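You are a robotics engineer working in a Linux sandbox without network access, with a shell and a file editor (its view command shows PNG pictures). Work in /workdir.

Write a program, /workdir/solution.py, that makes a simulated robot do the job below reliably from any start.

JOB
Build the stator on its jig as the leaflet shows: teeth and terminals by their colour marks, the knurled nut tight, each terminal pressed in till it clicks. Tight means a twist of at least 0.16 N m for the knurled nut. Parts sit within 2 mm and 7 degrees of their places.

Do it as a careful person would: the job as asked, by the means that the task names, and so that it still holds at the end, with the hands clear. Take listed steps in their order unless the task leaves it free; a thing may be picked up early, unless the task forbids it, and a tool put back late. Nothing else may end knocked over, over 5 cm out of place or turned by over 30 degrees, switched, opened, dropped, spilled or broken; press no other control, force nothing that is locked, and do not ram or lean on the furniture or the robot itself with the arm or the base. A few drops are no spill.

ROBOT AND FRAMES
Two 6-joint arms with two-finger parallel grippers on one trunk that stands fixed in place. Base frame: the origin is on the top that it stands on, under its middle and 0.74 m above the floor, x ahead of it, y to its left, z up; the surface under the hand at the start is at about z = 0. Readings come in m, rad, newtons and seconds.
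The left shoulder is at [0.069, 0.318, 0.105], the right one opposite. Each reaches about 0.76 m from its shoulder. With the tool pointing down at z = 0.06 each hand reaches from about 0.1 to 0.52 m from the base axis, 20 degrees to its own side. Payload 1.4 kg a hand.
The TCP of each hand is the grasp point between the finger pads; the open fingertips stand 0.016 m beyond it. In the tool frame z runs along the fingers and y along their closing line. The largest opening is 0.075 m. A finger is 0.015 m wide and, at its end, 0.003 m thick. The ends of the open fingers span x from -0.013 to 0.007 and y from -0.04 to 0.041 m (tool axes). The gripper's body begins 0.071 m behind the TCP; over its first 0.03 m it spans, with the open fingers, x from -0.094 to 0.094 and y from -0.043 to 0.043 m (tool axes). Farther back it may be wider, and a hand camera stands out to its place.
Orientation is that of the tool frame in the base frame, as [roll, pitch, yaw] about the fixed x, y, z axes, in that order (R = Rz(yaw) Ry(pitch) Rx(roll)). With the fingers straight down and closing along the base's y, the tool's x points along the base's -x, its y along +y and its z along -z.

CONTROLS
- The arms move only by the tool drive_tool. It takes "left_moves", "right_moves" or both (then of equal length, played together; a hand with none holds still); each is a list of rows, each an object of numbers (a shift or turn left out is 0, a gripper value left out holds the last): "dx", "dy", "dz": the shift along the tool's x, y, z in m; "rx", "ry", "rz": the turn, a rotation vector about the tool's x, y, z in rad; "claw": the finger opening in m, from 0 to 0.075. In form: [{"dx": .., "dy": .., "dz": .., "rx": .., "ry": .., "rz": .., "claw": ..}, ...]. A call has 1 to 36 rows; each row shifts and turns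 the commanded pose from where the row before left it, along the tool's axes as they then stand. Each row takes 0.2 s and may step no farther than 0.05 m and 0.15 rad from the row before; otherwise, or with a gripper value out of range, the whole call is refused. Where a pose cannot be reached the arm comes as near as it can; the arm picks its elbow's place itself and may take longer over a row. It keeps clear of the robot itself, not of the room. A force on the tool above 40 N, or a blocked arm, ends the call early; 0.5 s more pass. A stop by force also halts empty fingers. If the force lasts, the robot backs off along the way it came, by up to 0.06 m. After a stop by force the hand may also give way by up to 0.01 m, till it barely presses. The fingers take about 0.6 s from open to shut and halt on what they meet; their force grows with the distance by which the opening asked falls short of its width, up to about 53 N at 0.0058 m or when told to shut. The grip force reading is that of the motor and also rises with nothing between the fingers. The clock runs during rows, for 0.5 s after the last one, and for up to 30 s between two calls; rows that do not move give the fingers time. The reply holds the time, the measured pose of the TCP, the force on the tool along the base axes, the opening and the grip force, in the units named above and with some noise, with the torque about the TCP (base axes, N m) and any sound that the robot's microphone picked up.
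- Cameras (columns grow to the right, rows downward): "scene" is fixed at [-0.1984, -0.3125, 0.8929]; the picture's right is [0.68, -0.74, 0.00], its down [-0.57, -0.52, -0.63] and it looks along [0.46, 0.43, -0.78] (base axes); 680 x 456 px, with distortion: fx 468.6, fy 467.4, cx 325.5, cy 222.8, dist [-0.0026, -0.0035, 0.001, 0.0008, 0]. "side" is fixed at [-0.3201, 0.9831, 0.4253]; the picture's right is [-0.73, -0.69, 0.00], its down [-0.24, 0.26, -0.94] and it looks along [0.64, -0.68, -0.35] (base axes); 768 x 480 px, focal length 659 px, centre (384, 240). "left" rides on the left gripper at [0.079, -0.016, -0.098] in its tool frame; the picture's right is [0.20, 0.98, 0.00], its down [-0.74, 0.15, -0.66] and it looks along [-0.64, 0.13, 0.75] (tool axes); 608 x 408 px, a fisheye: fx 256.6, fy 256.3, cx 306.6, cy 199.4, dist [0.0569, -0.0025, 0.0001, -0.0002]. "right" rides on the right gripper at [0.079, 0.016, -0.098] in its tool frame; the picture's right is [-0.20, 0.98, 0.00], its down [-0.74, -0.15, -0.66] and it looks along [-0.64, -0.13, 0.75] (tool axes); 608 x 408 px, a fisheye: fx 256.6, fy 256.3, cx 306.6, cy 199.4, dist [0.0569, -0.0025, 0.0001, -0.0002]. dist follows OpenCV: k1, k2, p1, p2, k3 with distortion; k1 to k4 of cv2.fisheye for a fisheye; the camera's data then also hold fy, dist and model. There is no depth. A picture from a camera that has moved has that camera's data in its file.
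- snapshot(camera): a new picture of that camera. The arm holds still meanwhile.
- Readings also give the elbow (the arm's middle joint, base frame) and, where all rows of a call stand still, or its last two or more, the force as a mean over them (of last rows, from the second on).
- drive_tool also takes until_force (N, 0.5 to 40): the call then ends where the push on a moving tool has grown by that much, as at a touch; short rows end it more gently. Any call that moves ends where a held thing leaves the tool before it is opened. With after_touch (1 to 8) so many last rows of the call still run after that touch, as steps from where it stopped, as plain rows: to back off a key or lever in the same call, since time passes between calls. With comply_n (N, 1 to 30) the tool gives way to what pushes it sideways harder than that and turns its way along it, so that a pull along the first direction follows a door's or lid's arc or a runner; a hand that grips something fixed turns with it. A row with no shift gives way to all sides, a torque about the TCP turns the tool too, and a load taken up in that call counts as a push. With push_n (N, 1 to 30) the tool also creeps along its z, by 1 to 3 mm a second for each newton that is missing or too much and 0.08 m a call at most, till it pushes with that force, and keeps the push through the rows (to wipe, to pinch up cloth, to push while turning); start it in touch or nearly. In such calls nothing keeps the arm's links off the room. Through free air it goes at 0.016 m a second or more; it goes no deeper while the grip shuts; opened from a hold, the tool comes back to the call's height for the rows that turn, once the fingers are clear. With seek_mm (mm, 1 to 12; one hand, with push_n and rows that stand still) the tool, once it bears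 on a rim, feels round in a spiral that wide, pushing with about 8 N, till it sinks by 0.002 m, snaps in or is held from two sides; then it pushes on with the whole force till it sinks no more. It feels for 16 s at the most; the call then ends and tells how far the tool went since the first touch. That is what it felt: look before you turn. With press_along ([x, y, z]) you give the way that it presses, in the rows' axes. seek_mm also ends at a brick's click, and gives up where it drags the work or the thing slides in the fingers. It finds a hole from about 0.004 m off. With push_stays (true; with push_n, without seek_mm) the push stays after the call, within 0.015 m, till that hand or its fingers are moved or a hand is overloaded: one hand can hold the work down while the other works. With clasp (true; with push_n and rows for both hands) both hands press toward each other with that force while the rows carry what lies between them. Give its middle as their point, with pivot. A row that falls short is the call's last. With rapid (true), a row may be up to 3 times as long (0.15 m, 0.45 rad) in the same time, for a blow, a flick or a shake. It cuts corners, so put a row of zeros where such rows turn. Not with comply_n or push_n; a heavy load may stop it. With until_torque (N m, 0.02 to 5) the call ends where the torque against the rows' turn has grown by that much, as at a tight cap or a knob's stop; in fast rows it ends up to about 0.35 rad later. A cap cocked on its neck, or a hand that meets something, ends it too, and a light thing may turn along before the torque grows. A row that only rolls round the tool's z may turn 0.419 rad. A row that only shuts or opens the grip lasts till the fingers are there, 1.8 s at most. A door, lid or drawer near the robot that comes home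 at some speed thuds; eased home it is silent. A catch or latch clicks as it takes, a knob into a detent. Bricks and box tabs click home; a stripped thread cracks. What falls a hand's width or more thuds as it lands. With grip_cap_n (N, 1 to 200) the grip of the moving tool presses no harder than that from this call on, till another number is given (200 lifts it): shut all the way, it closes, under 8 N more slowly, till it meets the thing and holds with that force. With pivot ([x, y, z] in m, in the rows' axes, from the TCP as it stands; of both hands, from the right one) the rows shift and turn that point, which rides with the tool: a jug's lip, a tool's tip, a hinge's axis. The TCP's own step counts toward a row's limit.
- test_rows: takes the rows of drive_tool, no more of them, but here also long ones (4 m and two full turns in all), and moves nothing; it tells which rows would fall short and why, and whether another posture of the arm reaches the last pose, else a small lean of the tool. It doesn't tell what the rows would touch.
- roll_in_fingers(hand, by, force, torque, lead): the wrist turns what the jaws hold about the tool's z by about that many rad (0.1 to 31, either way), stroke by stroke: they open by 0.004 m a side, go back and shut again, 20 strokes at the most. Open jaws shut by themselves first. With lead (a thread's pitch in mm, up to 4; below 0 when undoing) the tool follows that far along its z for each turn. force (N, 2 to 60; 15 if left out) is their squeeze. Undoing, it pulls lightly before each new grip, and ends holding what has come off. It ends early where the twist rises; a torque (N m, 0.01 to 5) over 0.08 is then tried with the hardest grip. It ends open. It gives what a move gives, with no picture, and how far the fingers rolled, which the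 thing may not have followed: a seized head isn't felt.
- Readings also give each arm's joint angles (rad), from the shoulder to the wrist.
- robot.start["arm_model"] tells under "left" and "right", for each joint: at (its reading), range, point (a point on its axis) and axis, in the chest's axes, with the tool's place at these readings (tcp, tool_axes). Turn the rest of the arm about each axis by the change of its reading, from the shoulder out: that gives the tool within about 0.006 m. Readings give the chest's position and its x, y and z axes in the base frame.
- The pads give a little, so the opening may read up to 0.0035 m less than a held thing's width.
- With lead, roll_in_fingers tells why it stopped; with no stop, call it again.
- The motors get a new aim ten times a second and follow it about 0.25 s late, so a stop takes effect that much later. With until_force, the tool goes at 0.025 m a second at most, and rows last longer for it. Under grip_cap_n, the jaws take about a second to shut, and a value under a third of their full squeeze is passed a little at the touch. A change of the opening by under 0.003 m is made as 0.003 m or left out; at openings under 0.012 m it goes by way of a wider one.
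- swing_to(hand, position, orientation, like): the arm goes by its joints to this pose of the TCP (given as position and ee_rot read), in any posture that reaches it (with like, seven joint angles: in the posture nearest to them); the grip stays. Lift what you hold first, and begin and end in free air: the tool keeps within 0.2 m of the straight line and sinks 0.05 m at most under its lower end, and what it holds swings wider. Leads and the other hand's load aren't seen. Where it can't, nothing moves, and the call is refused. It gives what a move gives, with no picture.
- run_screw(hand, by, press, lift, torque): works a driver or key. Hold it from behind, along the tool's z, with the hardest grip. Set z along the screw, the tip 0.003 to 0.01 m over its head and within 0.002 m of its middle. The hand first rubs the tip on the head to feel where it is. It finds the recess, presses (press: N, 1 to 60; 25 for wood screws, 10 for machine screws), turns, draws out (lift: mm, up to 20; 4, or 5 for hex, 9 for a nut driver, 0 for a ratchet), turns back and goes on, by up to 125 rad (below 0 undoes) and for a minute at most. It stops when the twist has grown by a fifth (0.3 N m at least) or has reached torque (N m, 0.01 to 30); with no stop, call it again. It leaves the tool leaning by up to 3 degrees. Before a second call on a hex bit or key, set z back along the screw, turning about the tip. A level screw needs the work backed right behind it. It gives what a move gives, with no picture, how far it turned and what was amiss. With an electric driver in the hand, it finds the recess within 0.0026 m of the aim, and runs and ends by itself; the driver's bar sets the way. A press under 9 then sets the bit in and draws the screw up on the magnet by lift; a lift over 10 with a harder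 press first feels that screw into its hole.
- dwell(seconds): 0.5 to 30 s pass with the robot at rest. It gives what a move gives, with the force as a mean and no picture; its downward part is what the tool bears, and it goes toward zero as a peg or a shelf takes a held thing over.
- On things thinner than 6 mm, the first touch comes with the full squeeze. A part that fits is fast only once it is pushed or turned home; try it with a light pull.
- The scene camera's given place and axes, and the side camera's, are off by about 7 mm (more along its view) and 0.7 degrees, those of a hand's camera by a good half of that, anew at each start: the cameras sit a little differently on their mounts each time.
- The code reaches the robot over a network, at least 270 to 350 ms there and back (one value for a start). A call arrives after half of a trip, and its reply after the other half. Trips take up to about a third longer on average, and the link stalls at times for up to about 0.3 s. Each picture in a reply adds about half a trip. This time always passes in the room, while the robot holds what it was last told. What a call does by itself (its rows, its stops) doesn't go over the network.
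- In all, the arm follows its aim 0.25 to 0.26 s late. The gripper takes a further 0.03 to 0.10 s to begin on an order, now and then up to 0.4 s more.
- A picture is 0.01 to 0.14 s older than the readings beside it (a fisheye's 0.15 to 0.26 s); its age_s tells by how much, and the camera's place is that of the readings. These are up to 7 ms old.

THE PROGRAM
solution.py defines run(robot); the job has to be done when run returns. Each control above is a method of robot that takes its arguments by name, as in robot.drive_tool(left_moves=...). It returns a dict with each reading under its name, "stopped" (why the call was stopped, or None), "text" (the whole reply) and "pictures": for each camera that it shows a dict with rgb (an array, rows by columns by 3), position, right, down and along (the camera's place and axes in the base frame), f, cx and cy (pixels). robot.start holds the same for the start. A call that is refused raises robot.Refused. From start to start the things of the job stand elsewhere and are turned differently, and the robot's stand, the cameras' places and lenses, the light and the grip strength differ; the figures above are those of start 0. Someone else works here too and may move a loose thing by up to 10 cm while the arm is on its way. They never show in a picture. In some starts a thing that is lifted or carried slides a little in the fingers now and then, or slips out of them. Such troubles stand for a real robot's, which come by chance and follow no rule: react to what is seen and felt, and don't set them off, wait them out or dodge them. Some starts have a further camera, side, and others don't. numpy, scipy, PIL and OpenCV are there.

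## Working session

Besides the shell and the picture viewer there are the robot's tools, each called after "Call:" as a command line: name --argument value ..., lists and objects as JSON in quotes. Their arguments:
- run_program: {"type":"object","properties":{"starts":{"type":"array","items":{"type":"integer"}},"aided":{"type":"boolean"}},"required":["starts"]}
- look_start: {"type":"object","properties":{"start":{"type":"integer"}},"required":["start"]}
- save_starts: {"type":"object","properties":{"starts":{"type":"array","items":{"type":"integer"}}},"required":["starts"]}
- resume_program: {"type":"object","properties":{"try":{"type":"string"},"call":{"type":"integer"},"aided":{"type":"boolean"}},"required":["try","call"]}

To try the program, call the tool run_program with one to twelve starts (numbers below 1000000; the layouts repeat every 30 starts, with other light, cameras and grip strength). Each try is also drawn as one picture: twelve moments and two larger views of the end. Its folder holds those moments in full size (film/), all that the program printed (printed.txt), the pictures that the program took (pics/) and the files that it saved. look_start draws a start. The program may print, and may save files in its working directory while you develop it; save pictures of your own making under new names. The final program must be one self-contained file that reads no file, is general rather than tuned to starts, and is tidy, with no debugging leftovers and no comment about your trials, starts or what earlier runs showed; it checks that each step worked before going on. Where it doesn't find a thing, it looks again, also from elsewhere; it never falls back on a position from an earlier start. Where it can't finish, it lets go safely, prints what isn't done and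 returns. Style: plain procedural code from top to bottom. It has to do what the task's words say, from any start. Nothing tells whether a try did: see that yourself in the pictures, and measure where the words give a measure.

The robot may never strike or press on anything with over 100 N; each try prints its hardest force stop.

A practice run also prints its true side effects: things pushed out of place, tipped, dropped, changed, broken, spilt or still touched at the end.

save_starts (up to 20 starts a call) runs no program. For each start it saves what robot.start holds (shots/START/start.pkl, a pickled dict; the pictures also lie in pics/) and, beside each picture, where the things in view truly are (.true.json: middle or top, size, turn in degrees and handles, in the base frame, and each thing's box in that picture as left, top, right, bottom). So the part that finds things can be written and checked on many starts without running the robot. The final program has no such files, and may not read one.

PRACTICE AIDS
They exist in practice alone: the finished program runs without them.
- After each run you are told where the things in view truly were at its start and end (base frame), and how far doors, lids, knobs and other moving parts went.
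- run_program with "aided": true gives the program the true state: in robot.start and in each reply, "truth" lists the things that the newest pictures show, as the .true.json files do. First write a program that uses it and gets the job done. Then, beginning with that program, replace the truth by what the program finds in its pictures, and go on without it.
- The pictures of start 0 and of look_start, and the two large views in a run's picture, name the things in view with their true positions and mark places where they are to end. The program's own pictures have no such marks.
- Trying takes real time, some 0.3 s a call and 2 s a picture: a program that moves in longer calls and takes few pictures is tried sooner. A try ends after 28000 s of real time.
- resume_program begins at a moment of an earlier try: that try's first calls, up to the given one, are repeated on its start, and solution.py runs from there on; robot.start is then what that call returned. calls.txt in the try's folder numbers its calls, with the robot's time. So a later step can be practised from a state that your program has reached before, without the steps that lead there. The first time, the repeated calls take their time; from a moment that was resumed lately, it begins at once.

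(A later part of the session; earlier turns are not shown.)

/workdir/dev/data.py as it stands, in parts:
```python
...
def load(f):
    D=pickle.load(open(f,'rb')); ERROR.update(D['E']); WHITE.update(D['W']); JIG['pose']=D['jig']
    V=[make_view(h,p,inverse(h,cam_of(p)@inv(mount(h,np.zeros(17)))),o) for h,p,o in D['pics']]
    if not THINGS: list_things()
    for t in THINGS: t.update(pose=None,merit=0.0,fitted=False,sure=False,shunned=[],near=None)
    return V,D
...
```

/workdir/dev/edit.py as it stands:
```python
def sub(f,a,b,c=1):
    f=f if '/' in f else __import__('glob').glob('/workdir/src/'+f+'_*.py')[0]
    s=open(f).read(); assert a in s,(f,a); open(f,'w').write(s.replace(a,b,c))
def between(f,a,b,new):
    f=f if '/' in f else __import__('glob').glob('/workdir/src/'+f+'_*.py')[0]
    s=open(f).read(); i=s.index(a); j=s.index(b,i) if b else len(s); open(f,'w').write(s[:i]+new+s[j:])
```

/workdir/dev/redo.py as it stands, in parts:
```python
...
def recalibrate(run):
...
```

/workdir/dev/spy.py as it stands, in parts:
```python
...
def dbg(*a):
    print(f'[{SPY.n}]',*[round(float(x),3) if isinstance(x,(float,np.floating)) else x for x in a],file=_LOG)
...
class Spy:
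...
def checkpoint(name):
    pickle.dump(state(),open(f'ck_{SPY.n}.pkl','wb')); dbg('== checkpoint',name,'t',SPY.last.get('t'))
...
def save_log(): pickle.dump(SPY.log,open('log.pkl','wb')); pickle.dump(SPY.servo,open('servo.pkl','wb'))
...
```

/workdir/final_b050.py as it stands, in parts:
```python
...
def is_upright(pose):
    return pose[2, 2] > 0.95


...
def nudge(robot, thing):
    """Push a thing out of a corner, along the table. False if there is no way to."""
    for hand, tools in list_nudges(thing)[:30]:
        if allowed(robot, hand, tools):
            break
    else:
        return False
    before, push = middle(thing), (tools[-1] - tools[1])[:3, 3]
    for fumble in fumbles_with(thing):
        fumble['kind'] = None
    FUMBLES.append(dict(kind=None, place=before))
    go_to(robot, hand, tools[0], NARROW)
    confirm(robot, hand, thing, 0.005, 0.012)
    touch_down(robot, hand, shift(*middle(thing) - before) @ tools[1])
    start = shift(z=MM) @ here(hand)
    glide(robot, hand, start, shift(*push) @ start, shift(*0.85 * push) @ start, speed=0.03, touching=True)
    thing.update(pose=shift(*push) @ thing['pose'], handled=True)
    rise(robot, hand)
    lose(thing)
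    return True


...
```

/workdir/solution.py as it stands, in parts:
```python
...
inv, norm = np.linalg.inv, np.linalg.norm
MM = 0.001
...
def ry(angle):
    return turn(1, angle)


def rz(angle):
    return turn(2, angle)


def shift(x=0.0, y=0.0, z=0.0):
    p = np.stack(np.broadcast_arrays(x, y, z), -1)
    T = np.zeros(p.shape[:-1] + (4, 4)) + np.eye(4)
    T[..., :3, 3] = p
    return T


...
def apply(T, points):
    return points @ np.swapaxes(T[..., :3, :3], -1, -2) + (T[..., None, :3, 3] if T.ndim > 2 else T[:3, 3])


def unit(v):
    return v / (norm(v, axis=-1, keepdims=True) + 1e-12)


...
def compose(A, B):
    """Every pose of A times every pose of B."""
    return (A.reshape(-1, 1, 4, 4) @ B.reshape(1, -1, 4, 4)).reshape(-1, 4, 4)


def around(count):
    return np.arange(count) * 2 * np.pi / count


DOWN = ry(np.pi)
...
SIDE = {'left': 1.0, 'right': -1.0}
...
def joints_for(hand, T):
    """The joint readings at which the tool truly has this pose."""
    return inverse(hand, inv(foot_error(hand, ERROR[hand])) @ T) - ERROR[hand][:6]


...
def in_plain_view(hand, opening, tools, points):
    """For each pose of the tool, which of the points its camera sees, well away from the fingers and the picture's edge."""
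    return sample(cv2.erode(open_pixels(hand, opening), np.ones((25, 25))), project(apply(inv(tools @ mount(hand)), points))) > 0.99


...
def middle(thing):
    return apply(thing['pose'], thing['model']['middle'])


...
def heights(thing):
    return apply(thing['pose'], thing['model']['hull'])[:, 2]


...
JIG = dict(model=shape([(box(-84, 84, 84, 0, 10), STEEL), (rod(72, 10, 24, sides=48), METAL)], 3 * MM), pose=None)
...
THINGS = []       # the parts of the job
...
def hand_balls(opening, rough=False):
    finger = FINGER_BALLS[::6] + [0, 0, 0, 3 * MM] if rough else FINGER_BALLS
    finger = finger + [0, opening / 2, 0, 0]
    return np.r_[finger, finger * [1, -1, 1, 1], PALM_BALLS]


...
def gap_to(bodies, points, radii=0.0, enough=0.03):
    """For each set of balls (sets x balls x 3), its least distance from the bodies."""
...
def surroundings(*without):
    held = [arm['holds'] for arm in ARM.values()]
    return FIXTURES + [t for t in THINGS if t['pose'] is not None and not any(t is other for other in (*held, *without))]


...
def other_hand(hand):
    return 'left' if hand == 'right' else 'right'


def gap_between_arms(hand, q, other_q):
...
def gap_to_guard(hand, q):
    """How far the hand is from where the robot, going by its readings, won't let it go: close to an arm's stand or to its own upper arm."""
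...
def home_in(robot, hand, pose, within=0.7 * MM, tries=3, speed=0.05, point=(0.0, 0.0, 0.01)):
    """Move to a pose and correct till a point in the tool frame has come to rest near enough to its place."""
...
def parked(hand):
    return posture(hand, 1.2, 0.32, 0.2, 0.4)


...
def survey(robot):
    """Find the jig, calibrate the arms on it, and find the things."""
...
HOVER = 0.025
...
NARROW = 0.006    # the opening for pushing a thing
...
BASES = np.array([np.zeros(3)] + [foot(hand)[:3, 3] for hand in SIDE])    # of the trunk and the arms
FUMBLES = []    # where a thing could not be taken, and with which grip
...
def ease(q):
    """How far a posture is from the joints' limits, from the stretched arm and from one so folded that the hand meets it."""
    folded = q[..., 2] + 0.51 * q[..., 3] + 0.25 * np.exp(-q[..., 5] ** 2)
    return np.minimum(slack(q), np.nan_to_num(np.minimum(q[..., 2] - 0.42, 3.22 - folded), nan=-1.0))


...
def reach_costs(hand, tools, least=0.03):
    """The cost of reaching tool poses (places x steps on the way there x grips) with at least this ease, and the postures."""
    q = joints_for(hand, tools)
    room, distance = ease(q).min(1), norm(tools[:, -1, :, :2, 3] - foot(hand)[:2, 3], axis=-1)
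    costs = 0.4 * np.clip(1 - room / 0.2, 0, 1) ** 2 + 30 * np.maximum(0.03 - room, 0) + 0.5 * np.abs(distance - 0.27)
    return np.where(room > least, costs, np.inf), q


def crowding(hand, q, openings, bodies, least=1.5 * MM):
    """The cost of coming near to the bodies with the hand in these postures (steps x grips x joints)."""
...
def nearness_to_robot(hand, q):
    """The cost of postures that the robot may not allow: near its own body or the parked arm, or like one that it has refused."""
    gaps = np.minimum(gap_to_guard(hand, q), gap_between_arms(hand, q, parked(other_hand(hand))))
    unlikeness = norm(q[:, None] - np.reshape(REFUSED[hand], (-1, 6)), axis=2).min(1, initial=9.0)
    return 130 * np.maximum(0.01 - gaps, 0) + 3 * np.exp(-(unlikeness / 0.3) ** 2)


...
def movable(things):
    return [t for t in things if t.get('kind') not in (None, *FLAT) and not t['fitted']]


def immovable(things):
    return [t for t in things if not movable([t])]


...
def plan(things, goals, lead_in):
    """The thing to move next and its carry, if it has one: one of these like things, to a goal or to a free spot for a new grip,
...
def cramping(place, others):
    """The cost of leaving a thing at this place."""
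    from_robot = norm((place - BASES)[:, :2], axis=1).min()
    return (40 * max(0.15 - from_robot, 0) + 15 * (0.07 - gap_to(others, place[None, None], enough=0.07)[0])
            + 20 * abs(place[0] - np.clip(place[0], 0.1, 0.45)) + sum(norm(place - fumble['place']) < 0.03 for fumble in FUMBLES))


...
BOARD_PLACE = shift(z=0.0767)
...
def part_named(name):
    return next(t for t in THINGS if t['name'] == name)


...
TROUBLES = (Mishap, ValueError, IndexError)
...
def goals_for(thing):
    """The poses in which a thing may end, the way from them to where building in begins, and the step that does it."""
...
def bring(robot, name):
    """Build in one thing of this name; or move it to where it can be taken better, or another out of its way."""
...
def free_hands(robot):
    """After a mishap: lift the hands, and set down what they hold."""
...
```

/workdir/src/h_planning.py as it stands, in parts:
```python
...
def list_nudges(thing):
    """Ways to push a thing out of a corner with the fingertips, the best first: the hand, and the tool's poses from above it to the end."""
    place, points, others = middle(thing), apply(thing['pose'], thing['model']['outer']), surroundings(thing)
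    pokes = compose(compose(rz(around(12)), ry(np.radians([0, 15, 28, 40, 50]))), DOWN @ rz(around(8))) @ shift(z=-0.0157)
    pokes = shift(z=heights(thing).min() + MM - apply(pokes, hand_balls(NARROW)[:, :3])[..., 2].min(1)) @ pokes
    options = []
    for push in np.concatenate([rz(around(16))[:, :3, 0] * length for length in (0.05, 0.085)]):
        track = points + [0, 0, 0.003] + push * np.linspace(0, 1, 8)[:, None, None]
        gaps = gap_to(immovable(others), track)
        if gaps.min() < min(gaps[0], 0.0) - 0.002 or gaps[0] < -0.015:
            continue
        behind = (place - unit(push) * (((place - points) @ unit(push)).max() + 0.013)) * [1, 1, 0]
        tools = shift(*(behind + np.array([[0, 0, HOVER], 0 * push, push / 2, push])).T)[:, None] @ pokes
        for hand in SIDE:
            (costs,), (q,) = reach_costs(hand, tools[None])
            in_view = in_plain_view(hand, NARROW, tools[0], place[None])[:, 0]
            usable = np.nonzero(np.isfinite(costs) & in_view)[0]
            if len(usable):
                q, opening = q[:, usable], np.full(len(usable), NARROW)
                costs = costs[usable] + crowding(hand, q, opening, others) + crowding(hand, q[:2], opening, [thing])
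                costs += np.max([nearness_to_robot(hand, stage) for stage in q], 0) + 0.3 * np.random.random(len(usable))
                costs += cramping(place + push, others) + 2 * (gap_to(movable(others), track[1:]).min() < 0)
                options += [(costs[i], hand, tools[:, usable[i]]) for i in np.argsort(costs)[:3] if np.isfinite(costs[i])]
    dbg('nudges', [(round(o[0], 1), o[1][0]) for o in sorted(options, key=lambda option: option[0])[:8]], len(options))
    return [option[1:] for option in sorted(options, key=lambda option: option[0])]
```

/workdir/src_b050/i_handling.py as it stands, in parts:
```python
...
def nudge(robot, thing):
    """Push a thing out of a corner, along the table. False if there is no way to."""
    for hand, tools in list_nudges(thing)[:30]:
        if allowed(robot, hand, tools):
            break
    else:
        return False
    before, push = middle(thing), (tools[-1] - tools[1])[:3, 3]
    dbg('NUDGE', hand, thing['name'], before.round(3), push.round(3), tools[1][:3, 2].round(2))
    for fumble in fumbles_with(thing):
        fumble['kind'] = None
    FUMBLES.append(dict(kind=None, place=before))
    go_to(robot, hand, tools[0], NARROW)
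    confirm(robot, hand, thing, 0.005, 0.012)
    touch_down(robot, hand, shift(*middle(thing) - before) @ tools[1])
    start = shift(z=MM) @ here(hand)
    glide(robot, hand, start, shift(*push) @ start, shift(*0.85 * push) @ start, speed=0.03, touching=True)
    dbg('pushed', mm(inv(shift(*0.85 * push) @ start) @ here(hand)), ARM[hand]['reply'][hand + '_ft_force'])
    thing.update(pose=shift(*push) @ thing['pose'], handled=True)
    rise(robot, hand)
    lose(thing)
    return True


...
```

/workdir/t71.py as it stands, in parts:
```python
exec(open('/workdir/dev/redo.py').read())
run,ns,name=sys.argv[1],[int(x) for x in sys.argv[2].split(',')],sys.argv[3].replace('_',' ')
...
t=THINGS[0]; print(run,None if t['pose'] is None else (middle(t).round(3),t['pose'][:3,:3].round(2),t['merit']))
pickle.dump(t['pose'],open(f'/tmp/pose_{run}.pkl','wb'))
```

View /workdir/v/a.png

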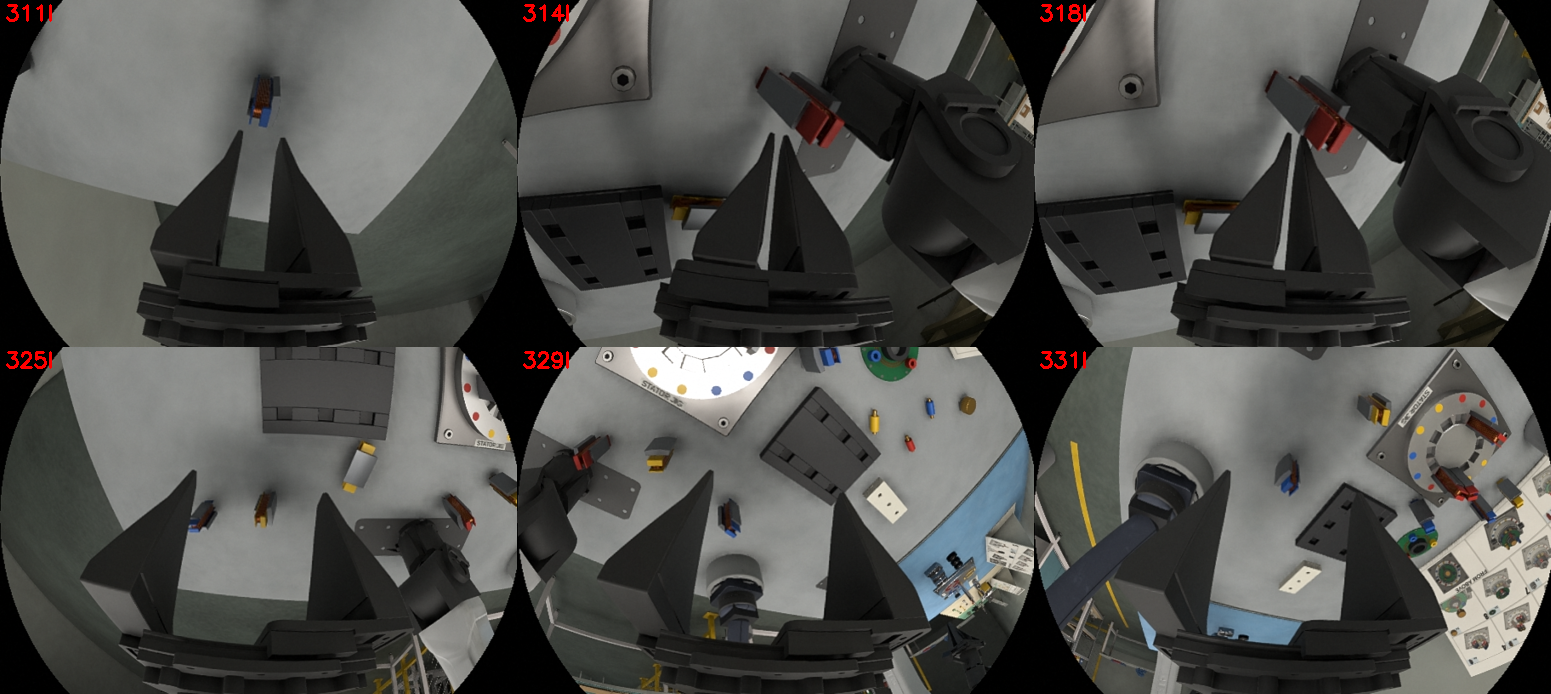

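```bash
cd /workdir && export OMP_NUM_THREADS=1 OPENBLAS_NUM_THREADS=1; cp -r src src_b054; cp solution.py final_b054.py; python3 - <<'E'
exec(open('/workdir/dev/edit.py').read())
between('h','def list_nudges(thing):',None,'''def list_pushes(thing):
    """The pushes for which a thing has room on the table, the most useful first: the cost, where the fingertips begin, and their way."""
    place, points, others, pushes = middle(thing), apply(thing['pose'], thing['model']['outer']), surroundings(thing), []
    for push in np.concatenate([rz(around(24))[:, :3, 0] * length for length in (0.04, 0.06, 0.085)]):
        track = points + [0, 0, 0.003] + push * np.linspace(0, 1, 8)[:, None, None]
        gaps = gap_to(immovable(others), track)
        if gaps.min() > min(gaps[0], 0.0) - 0.003 and gaps[0] > -0.015:
            behind = (place - unit(push) * (((place - points) @ unit(push)).max() + 0.013)) * [1, 1, 0]
            cost = cramping(place + push, others) + 2 * (gap_to(movable(others), track[1:]).min() < 0)
            pushes += [(cost + 150 * abs(aside), behind + np.cross(unit(push), [0, 0, aside]), push) for aside in (0.0, 0.008, -0.008)]
    return sorted(pushes, key=lambda push: push[0])


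def list_nudges(thing):
    """Ways to push a thing out of a corner with the fingertips, the best first: the hand, and the tool's poses from above it to the end."""
    pokes = compose(compose(rz(around(18)), ry(np.radians([5, 20, 32, 42, 50, 57, 64]))), DOWN @ rz(around(12))) @ shift(z=-0.0157)
    pokes = shift(z=heights(thing).min() + MM - apply(pokes, hand_balls(NARROW)[:, :3])[..., 2].min(1)) @ pokes
    options, others = [], surroundings(thing)
    for cost, behind, push in list_pushes(thing):
        if sum(option[0] < cost + 1.5 for option in options) > 12:
            break
        tools = shift(*(behind + np.array([[0, 0, HOVER], 0 * push, push / 2, push])).T)[:, None] @ pokes
        for hand in SIDE:
            (costs,), (q,) = reach_costs(hand, tools[None], 0.0)
            usable = np.nonzero(np.isfinite(costs) & in_plain_view(hand, NARROW, tools[0], middle(thing)[None])[:, 0])[0]
            if len(usable):
                costs[usable] += np.max([nearness_to_robot(hand, stage) for stage in q[:, usable]], 0) + 0.2 * np.random.random(len(usable))
                usable = usable[np.argsort(costs[usable])[:40]]
                q, opening = q[:, usable], np.full(len(usable), NARROW)
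                costs = cost + costs[usable] + crowding(hand, q, opening, others) + crowding(hand, q[:2], opening, [thing])
                options += [(costs[i], hand, tools[:, usable[i]]) for i in np.argsort(costs)[:3] if np.isfinite(costs[i])]
    return [option[1:] for option in sorted(options, key=lambda option: option[0])]
''')
E
cat > t73.py <<'E'
exec(open('/workdir/dev/redo.py').read())
run,name=sys.argv[1],sys.argv[2].replace('_',' ')
recalibrate(run)
t=[t for t in THINGS if t['name']==name][0]; t['pose']=pickle.load(open(f'/tmp/pose_{run}.pkl','rb'))
if len(sys.argv)>3: t['pose']=shift(float(sys.argv[3]))@t['pose']
part_named('board')['pose']=JIG['pose']@BOARD_PLACE if 'term' in name else None
for k in range(4):
    t0=time.process_time(); goals,lead,_=goals_for(t); _,p=plan([t],goals,lead); t1=time.process_time()
    print(run,middle(t).round(3),'plan',p and (p['hand'],round(p['cost'],1)),round(t1-t0))
    if p and p['cost']<6: break
    N=list_nudges(t); print(' nudges',len(N),round(time.process_time()-t1))
    for h,T in N[:5]:
        q=joints_for(h,T); print('   ',h,'from',T[1,:3,3].round(3),'by',((T[-1]-T[1])[:3,3]*1e3).round(),'z',T[0,:3,2].round(2),'guard',(gap_to_guard(h,q)*1e3).round(),'ease',ease(q).round(2),'arms',(gap_between_arms(h,q,parked(other_hand(h)))*1e3).round().min())
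    if not N: break
    t['pose']=shift(*0.8*(N[0][1][-1]-N[0][1][1])[:3,3])@t['pose']
E
(python3 t73.py 054_start301 blue_tooth; python3 t73.py 054_start317 blue_terminal) > /tmp/o1 2>&1 & (python3 t73.py 054_start316 red_tooth; python3 t56.py 01_013 16) > /tmp/o2 2>&1; wait; cat /tmp/o1 /tmp/o2
```

```text
054_start301 [0.113 0.302 0.014] plan None 2
 nudges 91 13
    left from [0.124 0.346 0.021] by [ -0. -85.   0.] z [-0.67  0.   -0.74] guard [ 3. 12. 11. 11.] ease [0.11 0.11 0.07 0.06] arms 444.0
    left from [0.125 0.35  0.02 ] by [ -0. -85.   0.] z [-0.72 -0.26 -0.64] guard [ 3. 11. 11.  6.] ease [0.1  0.17 0.09 0.04] arms 487.0
    left from [0.124 0.258 0.021] by [ 0. 85.  0.] z [-0.67  0.   -0.74] guard [-0.  9.  9. 11.] ease [0.11 0.11 0.07 0.06] arms 422.0
    left from [0.123 0.342 0.021] by [ -0. -85.   0.] z [-0.63  0.23 -0.74] guard [ 2. 11.  9.  9.] ease [0.07 0.08 0.07 0.1 ] arms 416.0
    left from [0.125 0.263 0.021] by [ 0. 85.  0.] z [-0.72 -0.26 -0.64] guard [ 2.  9. 10. 10.] ease [0.07 0.09 0.07 0.03] arms 448.0
054_start301 [0.113 0.234 0.014] plan ('left', np.float64(3.0)) 1
054_start317 [ 0.097 -0.279  0.007] plan None 0
 nudges 133 27
    right from [ 0.118 -0.309  0.016] by [ 0. 85.  0.] z [-0.84  0.   -0.54] guard [-9.  1.  0.  4.] ease [0.08 0.12 0.1  0.12] arms 409.0
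    right from [ 0.117 -0.309  0.017] by [ 0. 85.  0.] z [-0.77  0.   -0.64] guard [-10.   1.  -0.   3.] ease [0.06 0.08 0.07 0.09] arms 406.0
    left from [ 0.112 -0.296  0.014] by [ 0. 85.  0.] z [-0.45 -0.78 -0.44] guard [1. 3. 2. 4.] ease [0.76 0.76 0.74 0.71] arms -9.0
    left from [ 0.111 -0.297  0.016] by [ 0. 85.  0.] z [-0.42 -0.73 -0.54] guard [-0.  2.  1.  3.] ease [0.77 0.8  0.81 0.79] arms -10.0
    right from [ 0.117 -0.304  0.016] by [ 0. 85.  0.] z [-0.79 -0.29 -0.54] guard [-10.  -0.  -1.   4.] ease [0.09 0.12 0.14 0.15] arms 374.0
054_start317 [ 0.097 -0.211  0.007] plan None 0
 nudges 59 10
    left from [ 0.11  -0.232  0.019] by [-22.  82.   0.] z [-0.41 -0.34 -0.85] guard [ 2.  9.  7. 27.] ease [0.53 0.6  0.6  0.61] arms 24.0
    left from [ 0.109 -0.229  0.019] by [-22.  82.   0.] z [-0.33 -0.58 -0.74] guard [ 4.  5.  4. 27.] ease [0.68 0.68 0.69 0.69] arms 26.0
    left from [ 0.112 -0.231  0.02 ] by [-22.  82.   0.] z [-0.51 -0.43 -0.74] guard [ 1. -0.  2. 25.] ease [0.56 0.56 0.56 0.57] arms 0.0
    left from [ 0.11  -0.232  0.019] by [ 0. 85.  0.] z [-0.33 -0.58 -0.74] guard [ 5.  6. 14. 35.] ease [0.68 0.68 0.71 0.75] arms 24.0
    left from [ 0.113 -0.23   0.019] by [-16.  58.   0.] z [-0.59 -0.49 -0.64] guard [ 1.  4.  4. 13.] ease [0.58 0.58 0.58 0.58] arms 11.0
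054_start317 [ 0.079 -0.145  0.007] plan ('left', np.float64(2.3)) 0
054_start316 [0.115 0.321 0.013] plan None 1
 nudges 126 19
    left from [0.125 0.277 0.019] by [ 0. 85.  0.] z [-0.67  0.   -0.74] guard [-7. -1. -1. -2.] ease [0.06 0.07 0.05 0.05] arms 435.0
    left from [0.133 0.277 0.019] by [ 0. 85.  0.] z [-0.67  0.   -0.74] guard [1. 6. 6. 5.] ease [0.08 0.1  0.08 0.08] arms 436.0
    left from [0.132 0.28  0.019] by [ 0. 85.  0.] z [-0.63 -0.23 -0.74] guard [1. 5. 5. 4.] ease [0.08 0.09 0.1  0.14] arms 461.0
    left from [0.126 0.272 0.018] by [ 0. 85.  0.] z [-0.72  0.26 -0.64] guard [-4.  0. -1. -3.] ease [0.03 0.12 0.05 0.02] arms 411.0
    left from [0.115 0.274 0.018] by [22. 82.  0.] z [-0.72  0.26 -0.64] guard [-15. -10.  -1.   7.] ease [0.04 0.08 0.05 0.06] arms 410.0
054_start316 [0.115 0.389 0.013] plan ('left', np.float64(2.4)) 1
01 33 l l l r7l l l l r l l r2l <[0.111, 0.359] None n27 l [-22.0, 82.0]>l S:l M:l B:l N:r39l B:l11(4.6)l Y:l15l R:r8l
16 22 l l r7l [blue tooth]l6<[0.141, 0.299] None n24 l [22.0, -82.0]>l l l r l_58l l l l l S:l M:l B:l N:r30l B:l Y:l8l R:r
```

```bash
cd /workdir && export OMP_NUM_THREADS=1 OPENBLAS_NUM_THREADS=1; python3 - <<'E'
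exec(open('/workdir/dev/edit.py').read())
sub('h','''        tools = shift(*(behind + np.array([[0, 0, HOVER], 0 * push, push / 2, push])).T)[:, None] @ pokes
''','''        tools = shift(*(behind + np.outer([0, 0, 0.5, 1], push)).T)[:, None] @ pokes
        tools[0] = shift(z=0.01) @ tools[0] @ shift(z=-HOVER)
        head = dict(model=thing['model'], pose=shift(*[0, 0, 0.02] - 0.01 * unit(push)) @ thing['pose'])    # touched there, it tips over
''')
sub('h','''crowding(hand, q[:2], opening, [thing])
''','''crowding(hand, q[:2], opening, [thing])
                costs += is_upright(thing['pose']) * np.minimum(crowding(hand, q[1:2], opening, [head]), 1.0)
''')
sub('i','''shift(*0.85 * push) @ start, speed=0.03, touching=True)
''','''shift(*0.85 * push) @ start, shift(*0.85 * push) @ start @ shift(z=-0.015), speed=0.03, touching=True)
''')
E
cat dev/main.py; cat build.sh
(python3 t73.py 054_start301 blue_tooth; python3 t73.py 054_start317 blue_terminal) > /tmp/o1 2>&1 & (python3 t73.py 054_start316 red_tooth; python3 t56.py 01_013 16) > /tmp/o2 2>&1; wait; cat /tmp/o1 /tmp/o2 | cut -c1-170
```

```text
def run(robot):
    robot=Spy(robot)
    try:
        if not resumed():
            survey(robot); checkpoint('survey')
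            dbg('missing',[t['name'] for t in THINGS if t['pose'] is None])
        build(robot)
        stand_back(robot)
        print('not done',not_done())
    except Exception:
        import traceback; dbg(traceback.format_exc())
    finally:
        dbg('END t',SPY.last.get('t')); save_log()
#!/bin/bash
cd /workdir; cat src/[a-y]_*.py "$@" > solution.py; python3 -m py_compile solution.py && wc -l solution.py
054_start301 [0.113 0.302 0.014] plan None 2
 nudges 48 11
    left from [0.124 0.346 0.021] by [ -0. -85.   0.] z [-0.67  0.   -0.74] guard [20. 12. 11. 11.] ease [0.14 0.11 0.07 0.06] arms 444.0
    left from [0.124 0.258 0.021] by [ 0. 85.  0.] z [-0.67  0.   -0.74] guard [17.  9.  9. 11.] ease [0.14 0.11 0.07 0.06] arms 423.0
    left from [0.123 0.262 0.021] by [ 0. 85.  0.] z [-0.63 -0.23 -0.74] guard [16.  9.  8. 10.] ease [0.13 0.08 0.07 0.1 ] arms 448.0
    left from [0.125 0.263 0.021] by [ 0. 85.  0.] z [-0.72 -0.26 -0.64] guard [20.  9. 10. 10.] ease [0.05 0.09 0.07 0.03] arms 449.0
    left from [0.113 0.345 0.021] by [ 22. -82.   0.] z [-0.67  0.   -0.74] guard [ 8.  2. 11. 21.] ease [0.12 0.07 0.07 0.1 ] arms 448.0
054_start301 [0.113 0.234 0.014] plan ('left', np.float64(3.0)) 1
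054_start317 [ 0.097 -0.279  0.007] plan None 0
 nudges 69 27
    left from [ 0.111 -0.297  0.016] by [ 0. 85.  0.] z [-0.42 -0.73 -0.54] guard [10.  2.  1.  3.] ease [0.81 0.8  0.81 0.79] arms 3.0
    right from [ 0.118 -0.309  0.016] by [ 0. 85.  0.] z [-0.84  0.   -0.54] guard [12.  1.  0.  4.] ease [0.06 0.12 0.1  0.12] arms 409.0
    left from [ 0.112 -0.296  0.014] by [ 0. 85.  0.] z [-0.45 -0.78 -0.44] guard [12.  3.  2.  4.] ease [0.73 0.76 0.74 0.71] arms 8.0
    right from [ 0.117 -0.309  0.017] by [ 0. 85.  0.] z [-0.77  0.   -0.64] guard [ 9.  1. -0.  3.] ease [0.09 0.08 0.07 0.09] arms 406.0
    right from [ 0.117 -0.304  0.016] by [ 0. 85.  0.] z [-0.79 -0.29 -0.54] guard [ 9. -0. -1.  4.] ease [0.07 0.12 0.14 0.15] arms 374.0
054_start317 [ 0.097 -0.211  0.007] plan None 0
 nudges 36 5
    left from [ 0.11  -0.232  0.019] by [-22.  82.   0.] z [-0.41 -0.34 -0.85] guard [15.  9.  7. 27.] ease [0.51 0.6  0.6  0.61] arms 31.0
    left from [ 0.103 -0.235  0.019] by [ 0. 85.  0.] z [-0.41 -0.34 -0.85] guard [ 7.  3. 10. 35.] ease [0.52 0.58 0.61 0.65] arms 26.0
    left from [ 0.109 -0.229  0.019] by [-22.  82.   0.] z [-0.33 -0.58 -0.74] guard [12.  5.  4. 27.] ease [0.71 0.68 0.69 0.69] arms 39.0
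    left from [ 0.106 -0.227  0.019] by [-22.  82.   0.] z [-0.12 -0.66 -0.74] guard [ 7.  7.  7. 29.] ease [0.32 0.31 0.31 0.31] arms 39.0
    left from [ 0.103 -0.235  0.019] by [ 0. 60.  0.] z [-0.41 -0.34 -0.85] guard [ 7.  3.  6. 17.] ease [0.52 0.58 0.6  0.63] arms 26.0
054_start317 [ 0.079 -0.145  0.007] plan ('left', np.float64(2.3)) 0
054_start316 [0.115 0.321 0.013] plan None 2
 nudges 101 20
    left from [0.125 0.277 0.019] by [ 0. 85.  0.] z [-0.67  0.   -0.74] guard [10. -1. -1. -2.] ease [0.06 0.07 0.05 0.05] arms 436.0
    left from [0.124 0.28  0.019] by [ 0. 85.  0.] z [-0.63 -0.23 -0.74] guard [ 7. -2. -2. -2.] ease [0.08 0.06 0.07 0.11] arms 460.0
    left from [0.129 0.287 0.018] by [ 0. 85.  0.] z [-0.38 -0.66 -0.64] guard [9. 8. 7. 7.] ease [0.08 0.04 0.12 0.11] arms 517.0
    left from [0.133 0.277 0.019] by [ 0. 85.  0.] z [-0.67  0.   -0.74] guard [18.  6.  6.  5.] ease [0.05 0.1  0.08 0.08] arms 437.0
    left from [0.132 0.28  0.019] by [ 0. 85.  0.] z [-0.63 -0.23 -0.74] guard [14.  5.  5.  4.] ease [0.07 0.09 0.1  0.14] arms 461.0
054_start316 [0.115 0.389 0.013] plan ('left', np.float64(2.4)) 1
01 47 l l l r7l l l l r l l r2l <[0.111, 0.359] None n41 l [-22.0, 82.0]>l S:l M:l B:l N:r39l B:l11(4.6)l Y:l15l R:r8l
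16 24 l l r7l [blue tooth]l6<[0.141, 0.299] None n26 l [22.0, -82.0]>l l l r l_58l l l l l S:l M:l B:l N:r30l B:l Y:l8l R:r
```

```bash
cd /workdir && cat > dev/main_topple.py <<'E'
def run(robot):
    robot=Spy(robot)
    try:
        survey(robot); checkpoint('survey')
        front=np.array([0.125,0.31,0.03])
        t=min([t for t in THINGS if t['kind']=='tooth' and t['pose'] is not None],key=lambda t:norm(middle(t)-front))
        print('cornered',t['name'],middle(t).round(3))
        for o in THINGS:
            if o is not t and o['name']==t['name']: o['name']='other'
        g=globals(); old=g['list_pushes'],g['touch_down']
        ways=[-1.57,-1.4,-1.75] if middle(t)[1]>0.32 else [2.0,1.8,2.2,-2.0,-1.8]
        g['list_pushes']=lambda th:[(0.0,(middle(th)-0.03*rz(a)[:3,0])*[1,1,0]+[0,0,0.04],0.04*rz(a)[:3,0]) for a in ways]
        g['touch_down']=lambda r,h,p: home_in(r,h,p,2*MM)
        for k in range(2):
            try:
                print('topple',nudge(robot,t)); break
            except Mishap as e: print(e)
        g['list_pushes'],g['touch_down']=old
        FUMBLES.clear()
        upset=False
        for k in range(10):
            try:
                if upset: free_hands(robot)
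                bring(robot,t['name']); upset=False
            except TROUBLES as e:
                print(e); upset=True
            print(k,SPY.last.get('t'),None if t['pose'] is None else (middle(t).round(3),is_upright(t['pose'])),t['near'],t['fitted'])
            if t['fitted'] or t['pose'] is not None and norm((middle(t)-BASES[1])[:2])>0.18: break
    except Exception:
        import traceback; print(traceback.format_exc())
    finally:
        dbg('END t',SPY.last.get('t')); save_log()
E
python3 - <<'E'
exec(open('/workdir/dev/edit.py').read())
sub('i','''    before, push = middle(thing), (tools[-1] - tools[1])[:3, 3]
''','''    before, push = middle(thing), (tools[-1] - tools[1])[:3, 3]
    dbg('NUDGE', hand, before.round(3), push.round(3), tools[1][:3, 2].round(2))
''') if "dbg('NUDGE'" not in open('/workdir/src/i_handling.py').read() and "dbg('nudge" not in open('/workdir/src/i_handling.py').read() else None
E
./build.sh dev/spy.py dev/main_topple.py; grep -n -i "dbg.*nudge" solution.py
```

```text
2448 solution.py
1791:    dbg('NUDGE', hand, thing['name'], before.round(3), push.round(3), tools[1][:3, 2].round(2))
```

Call:
run_program --starts '[1,16]' --aided true

```text
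start 1: the program ran to its end; ended at 1018 s after 422 calls; force stops 0; side effects: none; picture: runs/055_start1/film.png
truly, at the start (base frame, m): red wound tooth middle [0.413, 0.262, 0.031], turned 82.0 degrees; red wound tooth middle [0.135, 0.413, 0.031], turned 116.0 degrees; yellow wound tooth middle [0.459, 0.338, 0.031], turned -25.0 degrees; yellow wound tooth middle [0.175, 0.578, 0.031], turned -106.0 degrees; blue wound tooth middle [0.129, -0.172, 0.031], turned -76.0 degrees; blue wound tooth middle [0.351, 0.374, 0.031], turned -19.0 degrees; red wound tooth middle [0.147, 0.478, 0.031], turned 162.0 degrees; red wound tooth middle [0.456, -0.051, 0.031], turned 137.0 degrees; yellow wound tooth middle [0.123, 0.104, 0.031], turned -110.0 degrees; yellow wound tooth middle [0.427, -0.122, 0.031], turned 24.0 degrees; blue wound tooth middle [0.127, 0.352, 0.031], turned -85.0 degrees; blue wound tooth middle [0.16, -0.04, 0.031], turned 176.0 degrees; stator sleeve middle [0.274, 0.64, 0.015], turned 90.0 degrees; centring mandrel middle [0.407, 0.506, 0.041], turned -21.0 degrees; connection board middle [0.433, 0.106, 0.008], turned 86.0 degrees; knurled nut middle [0.37, -0.137, 0.01], turned -148.0 degrees
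truly, at the end (base frame, m): red wound tooth middle [0.413, 0.262, 0.031], turned 82.0 degrees; red wound tooth middle [0.135, 0.413, 0.031], turned 116.0 degrees; yellow wound tooth middle [0.459, 0.338, 0.031], turned -25.0 degrees; yellow wound tooth middle [0.175, 0.578, 0.031], turned -106.0 degrees; blue wound tooth middle [0.129, -0.172, 0.031], turned -76.0 degrees; blue wound tooth middle [0.351, 0.374, 0.031], turned -19.0 degrees; red wound tooth middle [0.147, 0.478, 0.031], turned 162.0 degrees; red wound tooth middle [0.456, -0.051, 0.031], turned 137.0 degrees; yellow wound tooth middle [0.123, 0.104, 0.031], turned -110.0 degrees; yellow wound tooth middle [0.427, -0.122, 0.031], turned 24.0 degrees; blue wound tooth middle [0.115, 0.32, 0.011], turned 120.0 degrees; blue wound tooth middle [0.16, -0.04, 0.031], turned 176.0 degrees; stator sleeve middle [0.274, 0.64, 0.015], turned 90.0 degrees; centring mandrel middle [0.407, 0.506, 0.041], turned -21.0 degrees; connection board middle [0.433, 0.106, 0.008], turned 86.0 degrees; knurled nut middle [0.37, -0.137, 0.01], turned -148.0 degrees
cornered blue tooth [0.111 0.359 0.031]
topple True
there is no way to take the blue tooth
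0 243.6 None [0.114  0.3175 0.0117] False
1 340.6 None [0.1171 0.2813 0.0133] False
there is no way to take the blue tooth
2 416.7 None [0.1062 0.309  0.0122] False
there is no way to take the blue tooth
3 496.4 None [0.1054 0.3112 0.011 ] False
there is no way to take the blue tooth
4 574.5 None [0.1092 0.3028 0.0151] False
there is no way to take the blue tooth
5 661.7 None [0.1101 0.3027 0.0147] False
there is no way to take the blue tooth
6 748.3 None [0.1103 0.3022 0.0148] False
7 864.2 None [0.0897 0.3382 0.0156] False
there is no way to take the blue tooth
8 936.6 None [0.0983 0.3262 0.0144] False
there is no way to take the blue tooth
9 1010.7 None [0.0979 0.3257 0.0129] False

start 16: the program ran to its end; ended at 531 s after 247 calls; force stops 0; side effects: none; picture: runs/055_start16/film.png
truly, at the start (base frame, m): red wound tooth middle [0.052, -0.071, 0.031], turned 100.0 degrees; red wound tooth middle [0.354, 0.347, 0.031], turned -176.0 degrees; yellow wound tooth middle [0.458, 0.25, 0.031], turned 162.0 degrees; yellow wound tooth middle [0.131, 0.517, 0.031], turned -94.0 degrees; blue wound tooth middle [0.125, 0.084, 0.031], turned 168.0 degrees; blue wound tooth middle [0.163, 0.243, 0.031], turned -9.0 degrees; red wound tooth middle [0.136, 0.303, 0.031], turned 164.0 degrees; red wound tooth middle [0.365, -0.138, 0.031], turned 120.0 degrees; yellow wound tooth middle [0.173, 0.406, 0.011], turned 134.0 degrees; yellow wound tooth middle [0.161, 0.194, 0.031], turned 30.0 degrees; blue wound tooth middle [0.431, 0.195, 0.031], turned -36.0 degrees; blue wound tooth middle [0.331, 0.122, 0.031], turned 150.0 degrees; stator sleeve middle [0.413, 0.527, 0.015], turned 96.0 degrees; centring mandrel middle [0.421,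 0.361, 0.041], turned -110.0 degrees; connection board middle [0.425, 0.055, 0.008], turned 11.0 degrees; knurled nut middle [0.499, -0.121, 0.01], turned 97.0 degrees
truly, at the end (base frame, m): red wound tooth middle [0.052, -0.071, 0.031], turned 100.0 degrees; red wound tooth middle [0.354, 0.347, 0.031], turned -176.0 degrees; yellow wound tooth middle [0.458, 0.25, 0.031], turned 162.0 degrees; yellow wound tooth middle [0.131, 0.517, 0.031], turned -94.0 degrees; blue wound tooth middle [0.125, 0.084, 0.031], turned 168.0 degrees; blue wound tooth middle [0.152, 0.59, 0.031], turned -90.0 degrees; red wound tooth middle [0.102, 0.411, 0.011], turned 112.0 degrees; red wound tooth middle [0.365, -0.138, 0.031], turned 120.0 degrees; yellow wound tooth middle [0.24, 0.592, 0.011], turned -119.0 degrees; yellow wound tooth middle [0.161, 0.194, 0.031], turned 30.0 degrees; blue wound tooth middle [0.431, 0.195, 0.031], turned -36.0 degrees; blue wound tooth middle [0.331, 0.122, 0.031], turned 150.0 degrees; stator sleeve middle [0.413, 0.527, 0.015], turned 96.0 degrees; centring mandrel middle [0.421, 0.361, 0.041], turned -110.0 degrees; connection board middle [0.425, 0.055, 0.008], turned 11.0 degrees; knurled nut middle [0.499, -0.121, 0.01], turned 97.0 degrees
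cornered red tooth [0.14  0.302 0.031]
topple True
the left arm would meet the robot, carrying the blue tooth that way
0 220.3 (array([0.137, 0.313, 0.01 ]), np.False_) None False
the left arm would meet the robot, carrying the blue tooth that way
1 220.3 (array([0.137, 0.313, 0.01 ]), np.False_) None False
2 260.5 (array([0.137, 0.313, 0.01 ]), np.False_) None False
the red tooth lies otherwise than it seemed
3 274.8 (array([0.135, 0.313, 0.009]), np.False_) None False
the red tooth lies otherwise than it seemed
4 294.9 (array([0.136, 0.313, 0.013]), np.False_) None False
5 322.6 None [0.1361 0.3984 0.0133] False
6 384.1 (array([0.121, 0.368, 0.012]), np.False_) None False
7 411.5 None [0.0979 0.4511 0.0139] False
there is no way to take the red tooth
8 449.3 None [0.1143 0.3821 0.0143] False
9 531.1 None [0.0848 0.4361 0.0133] False
```

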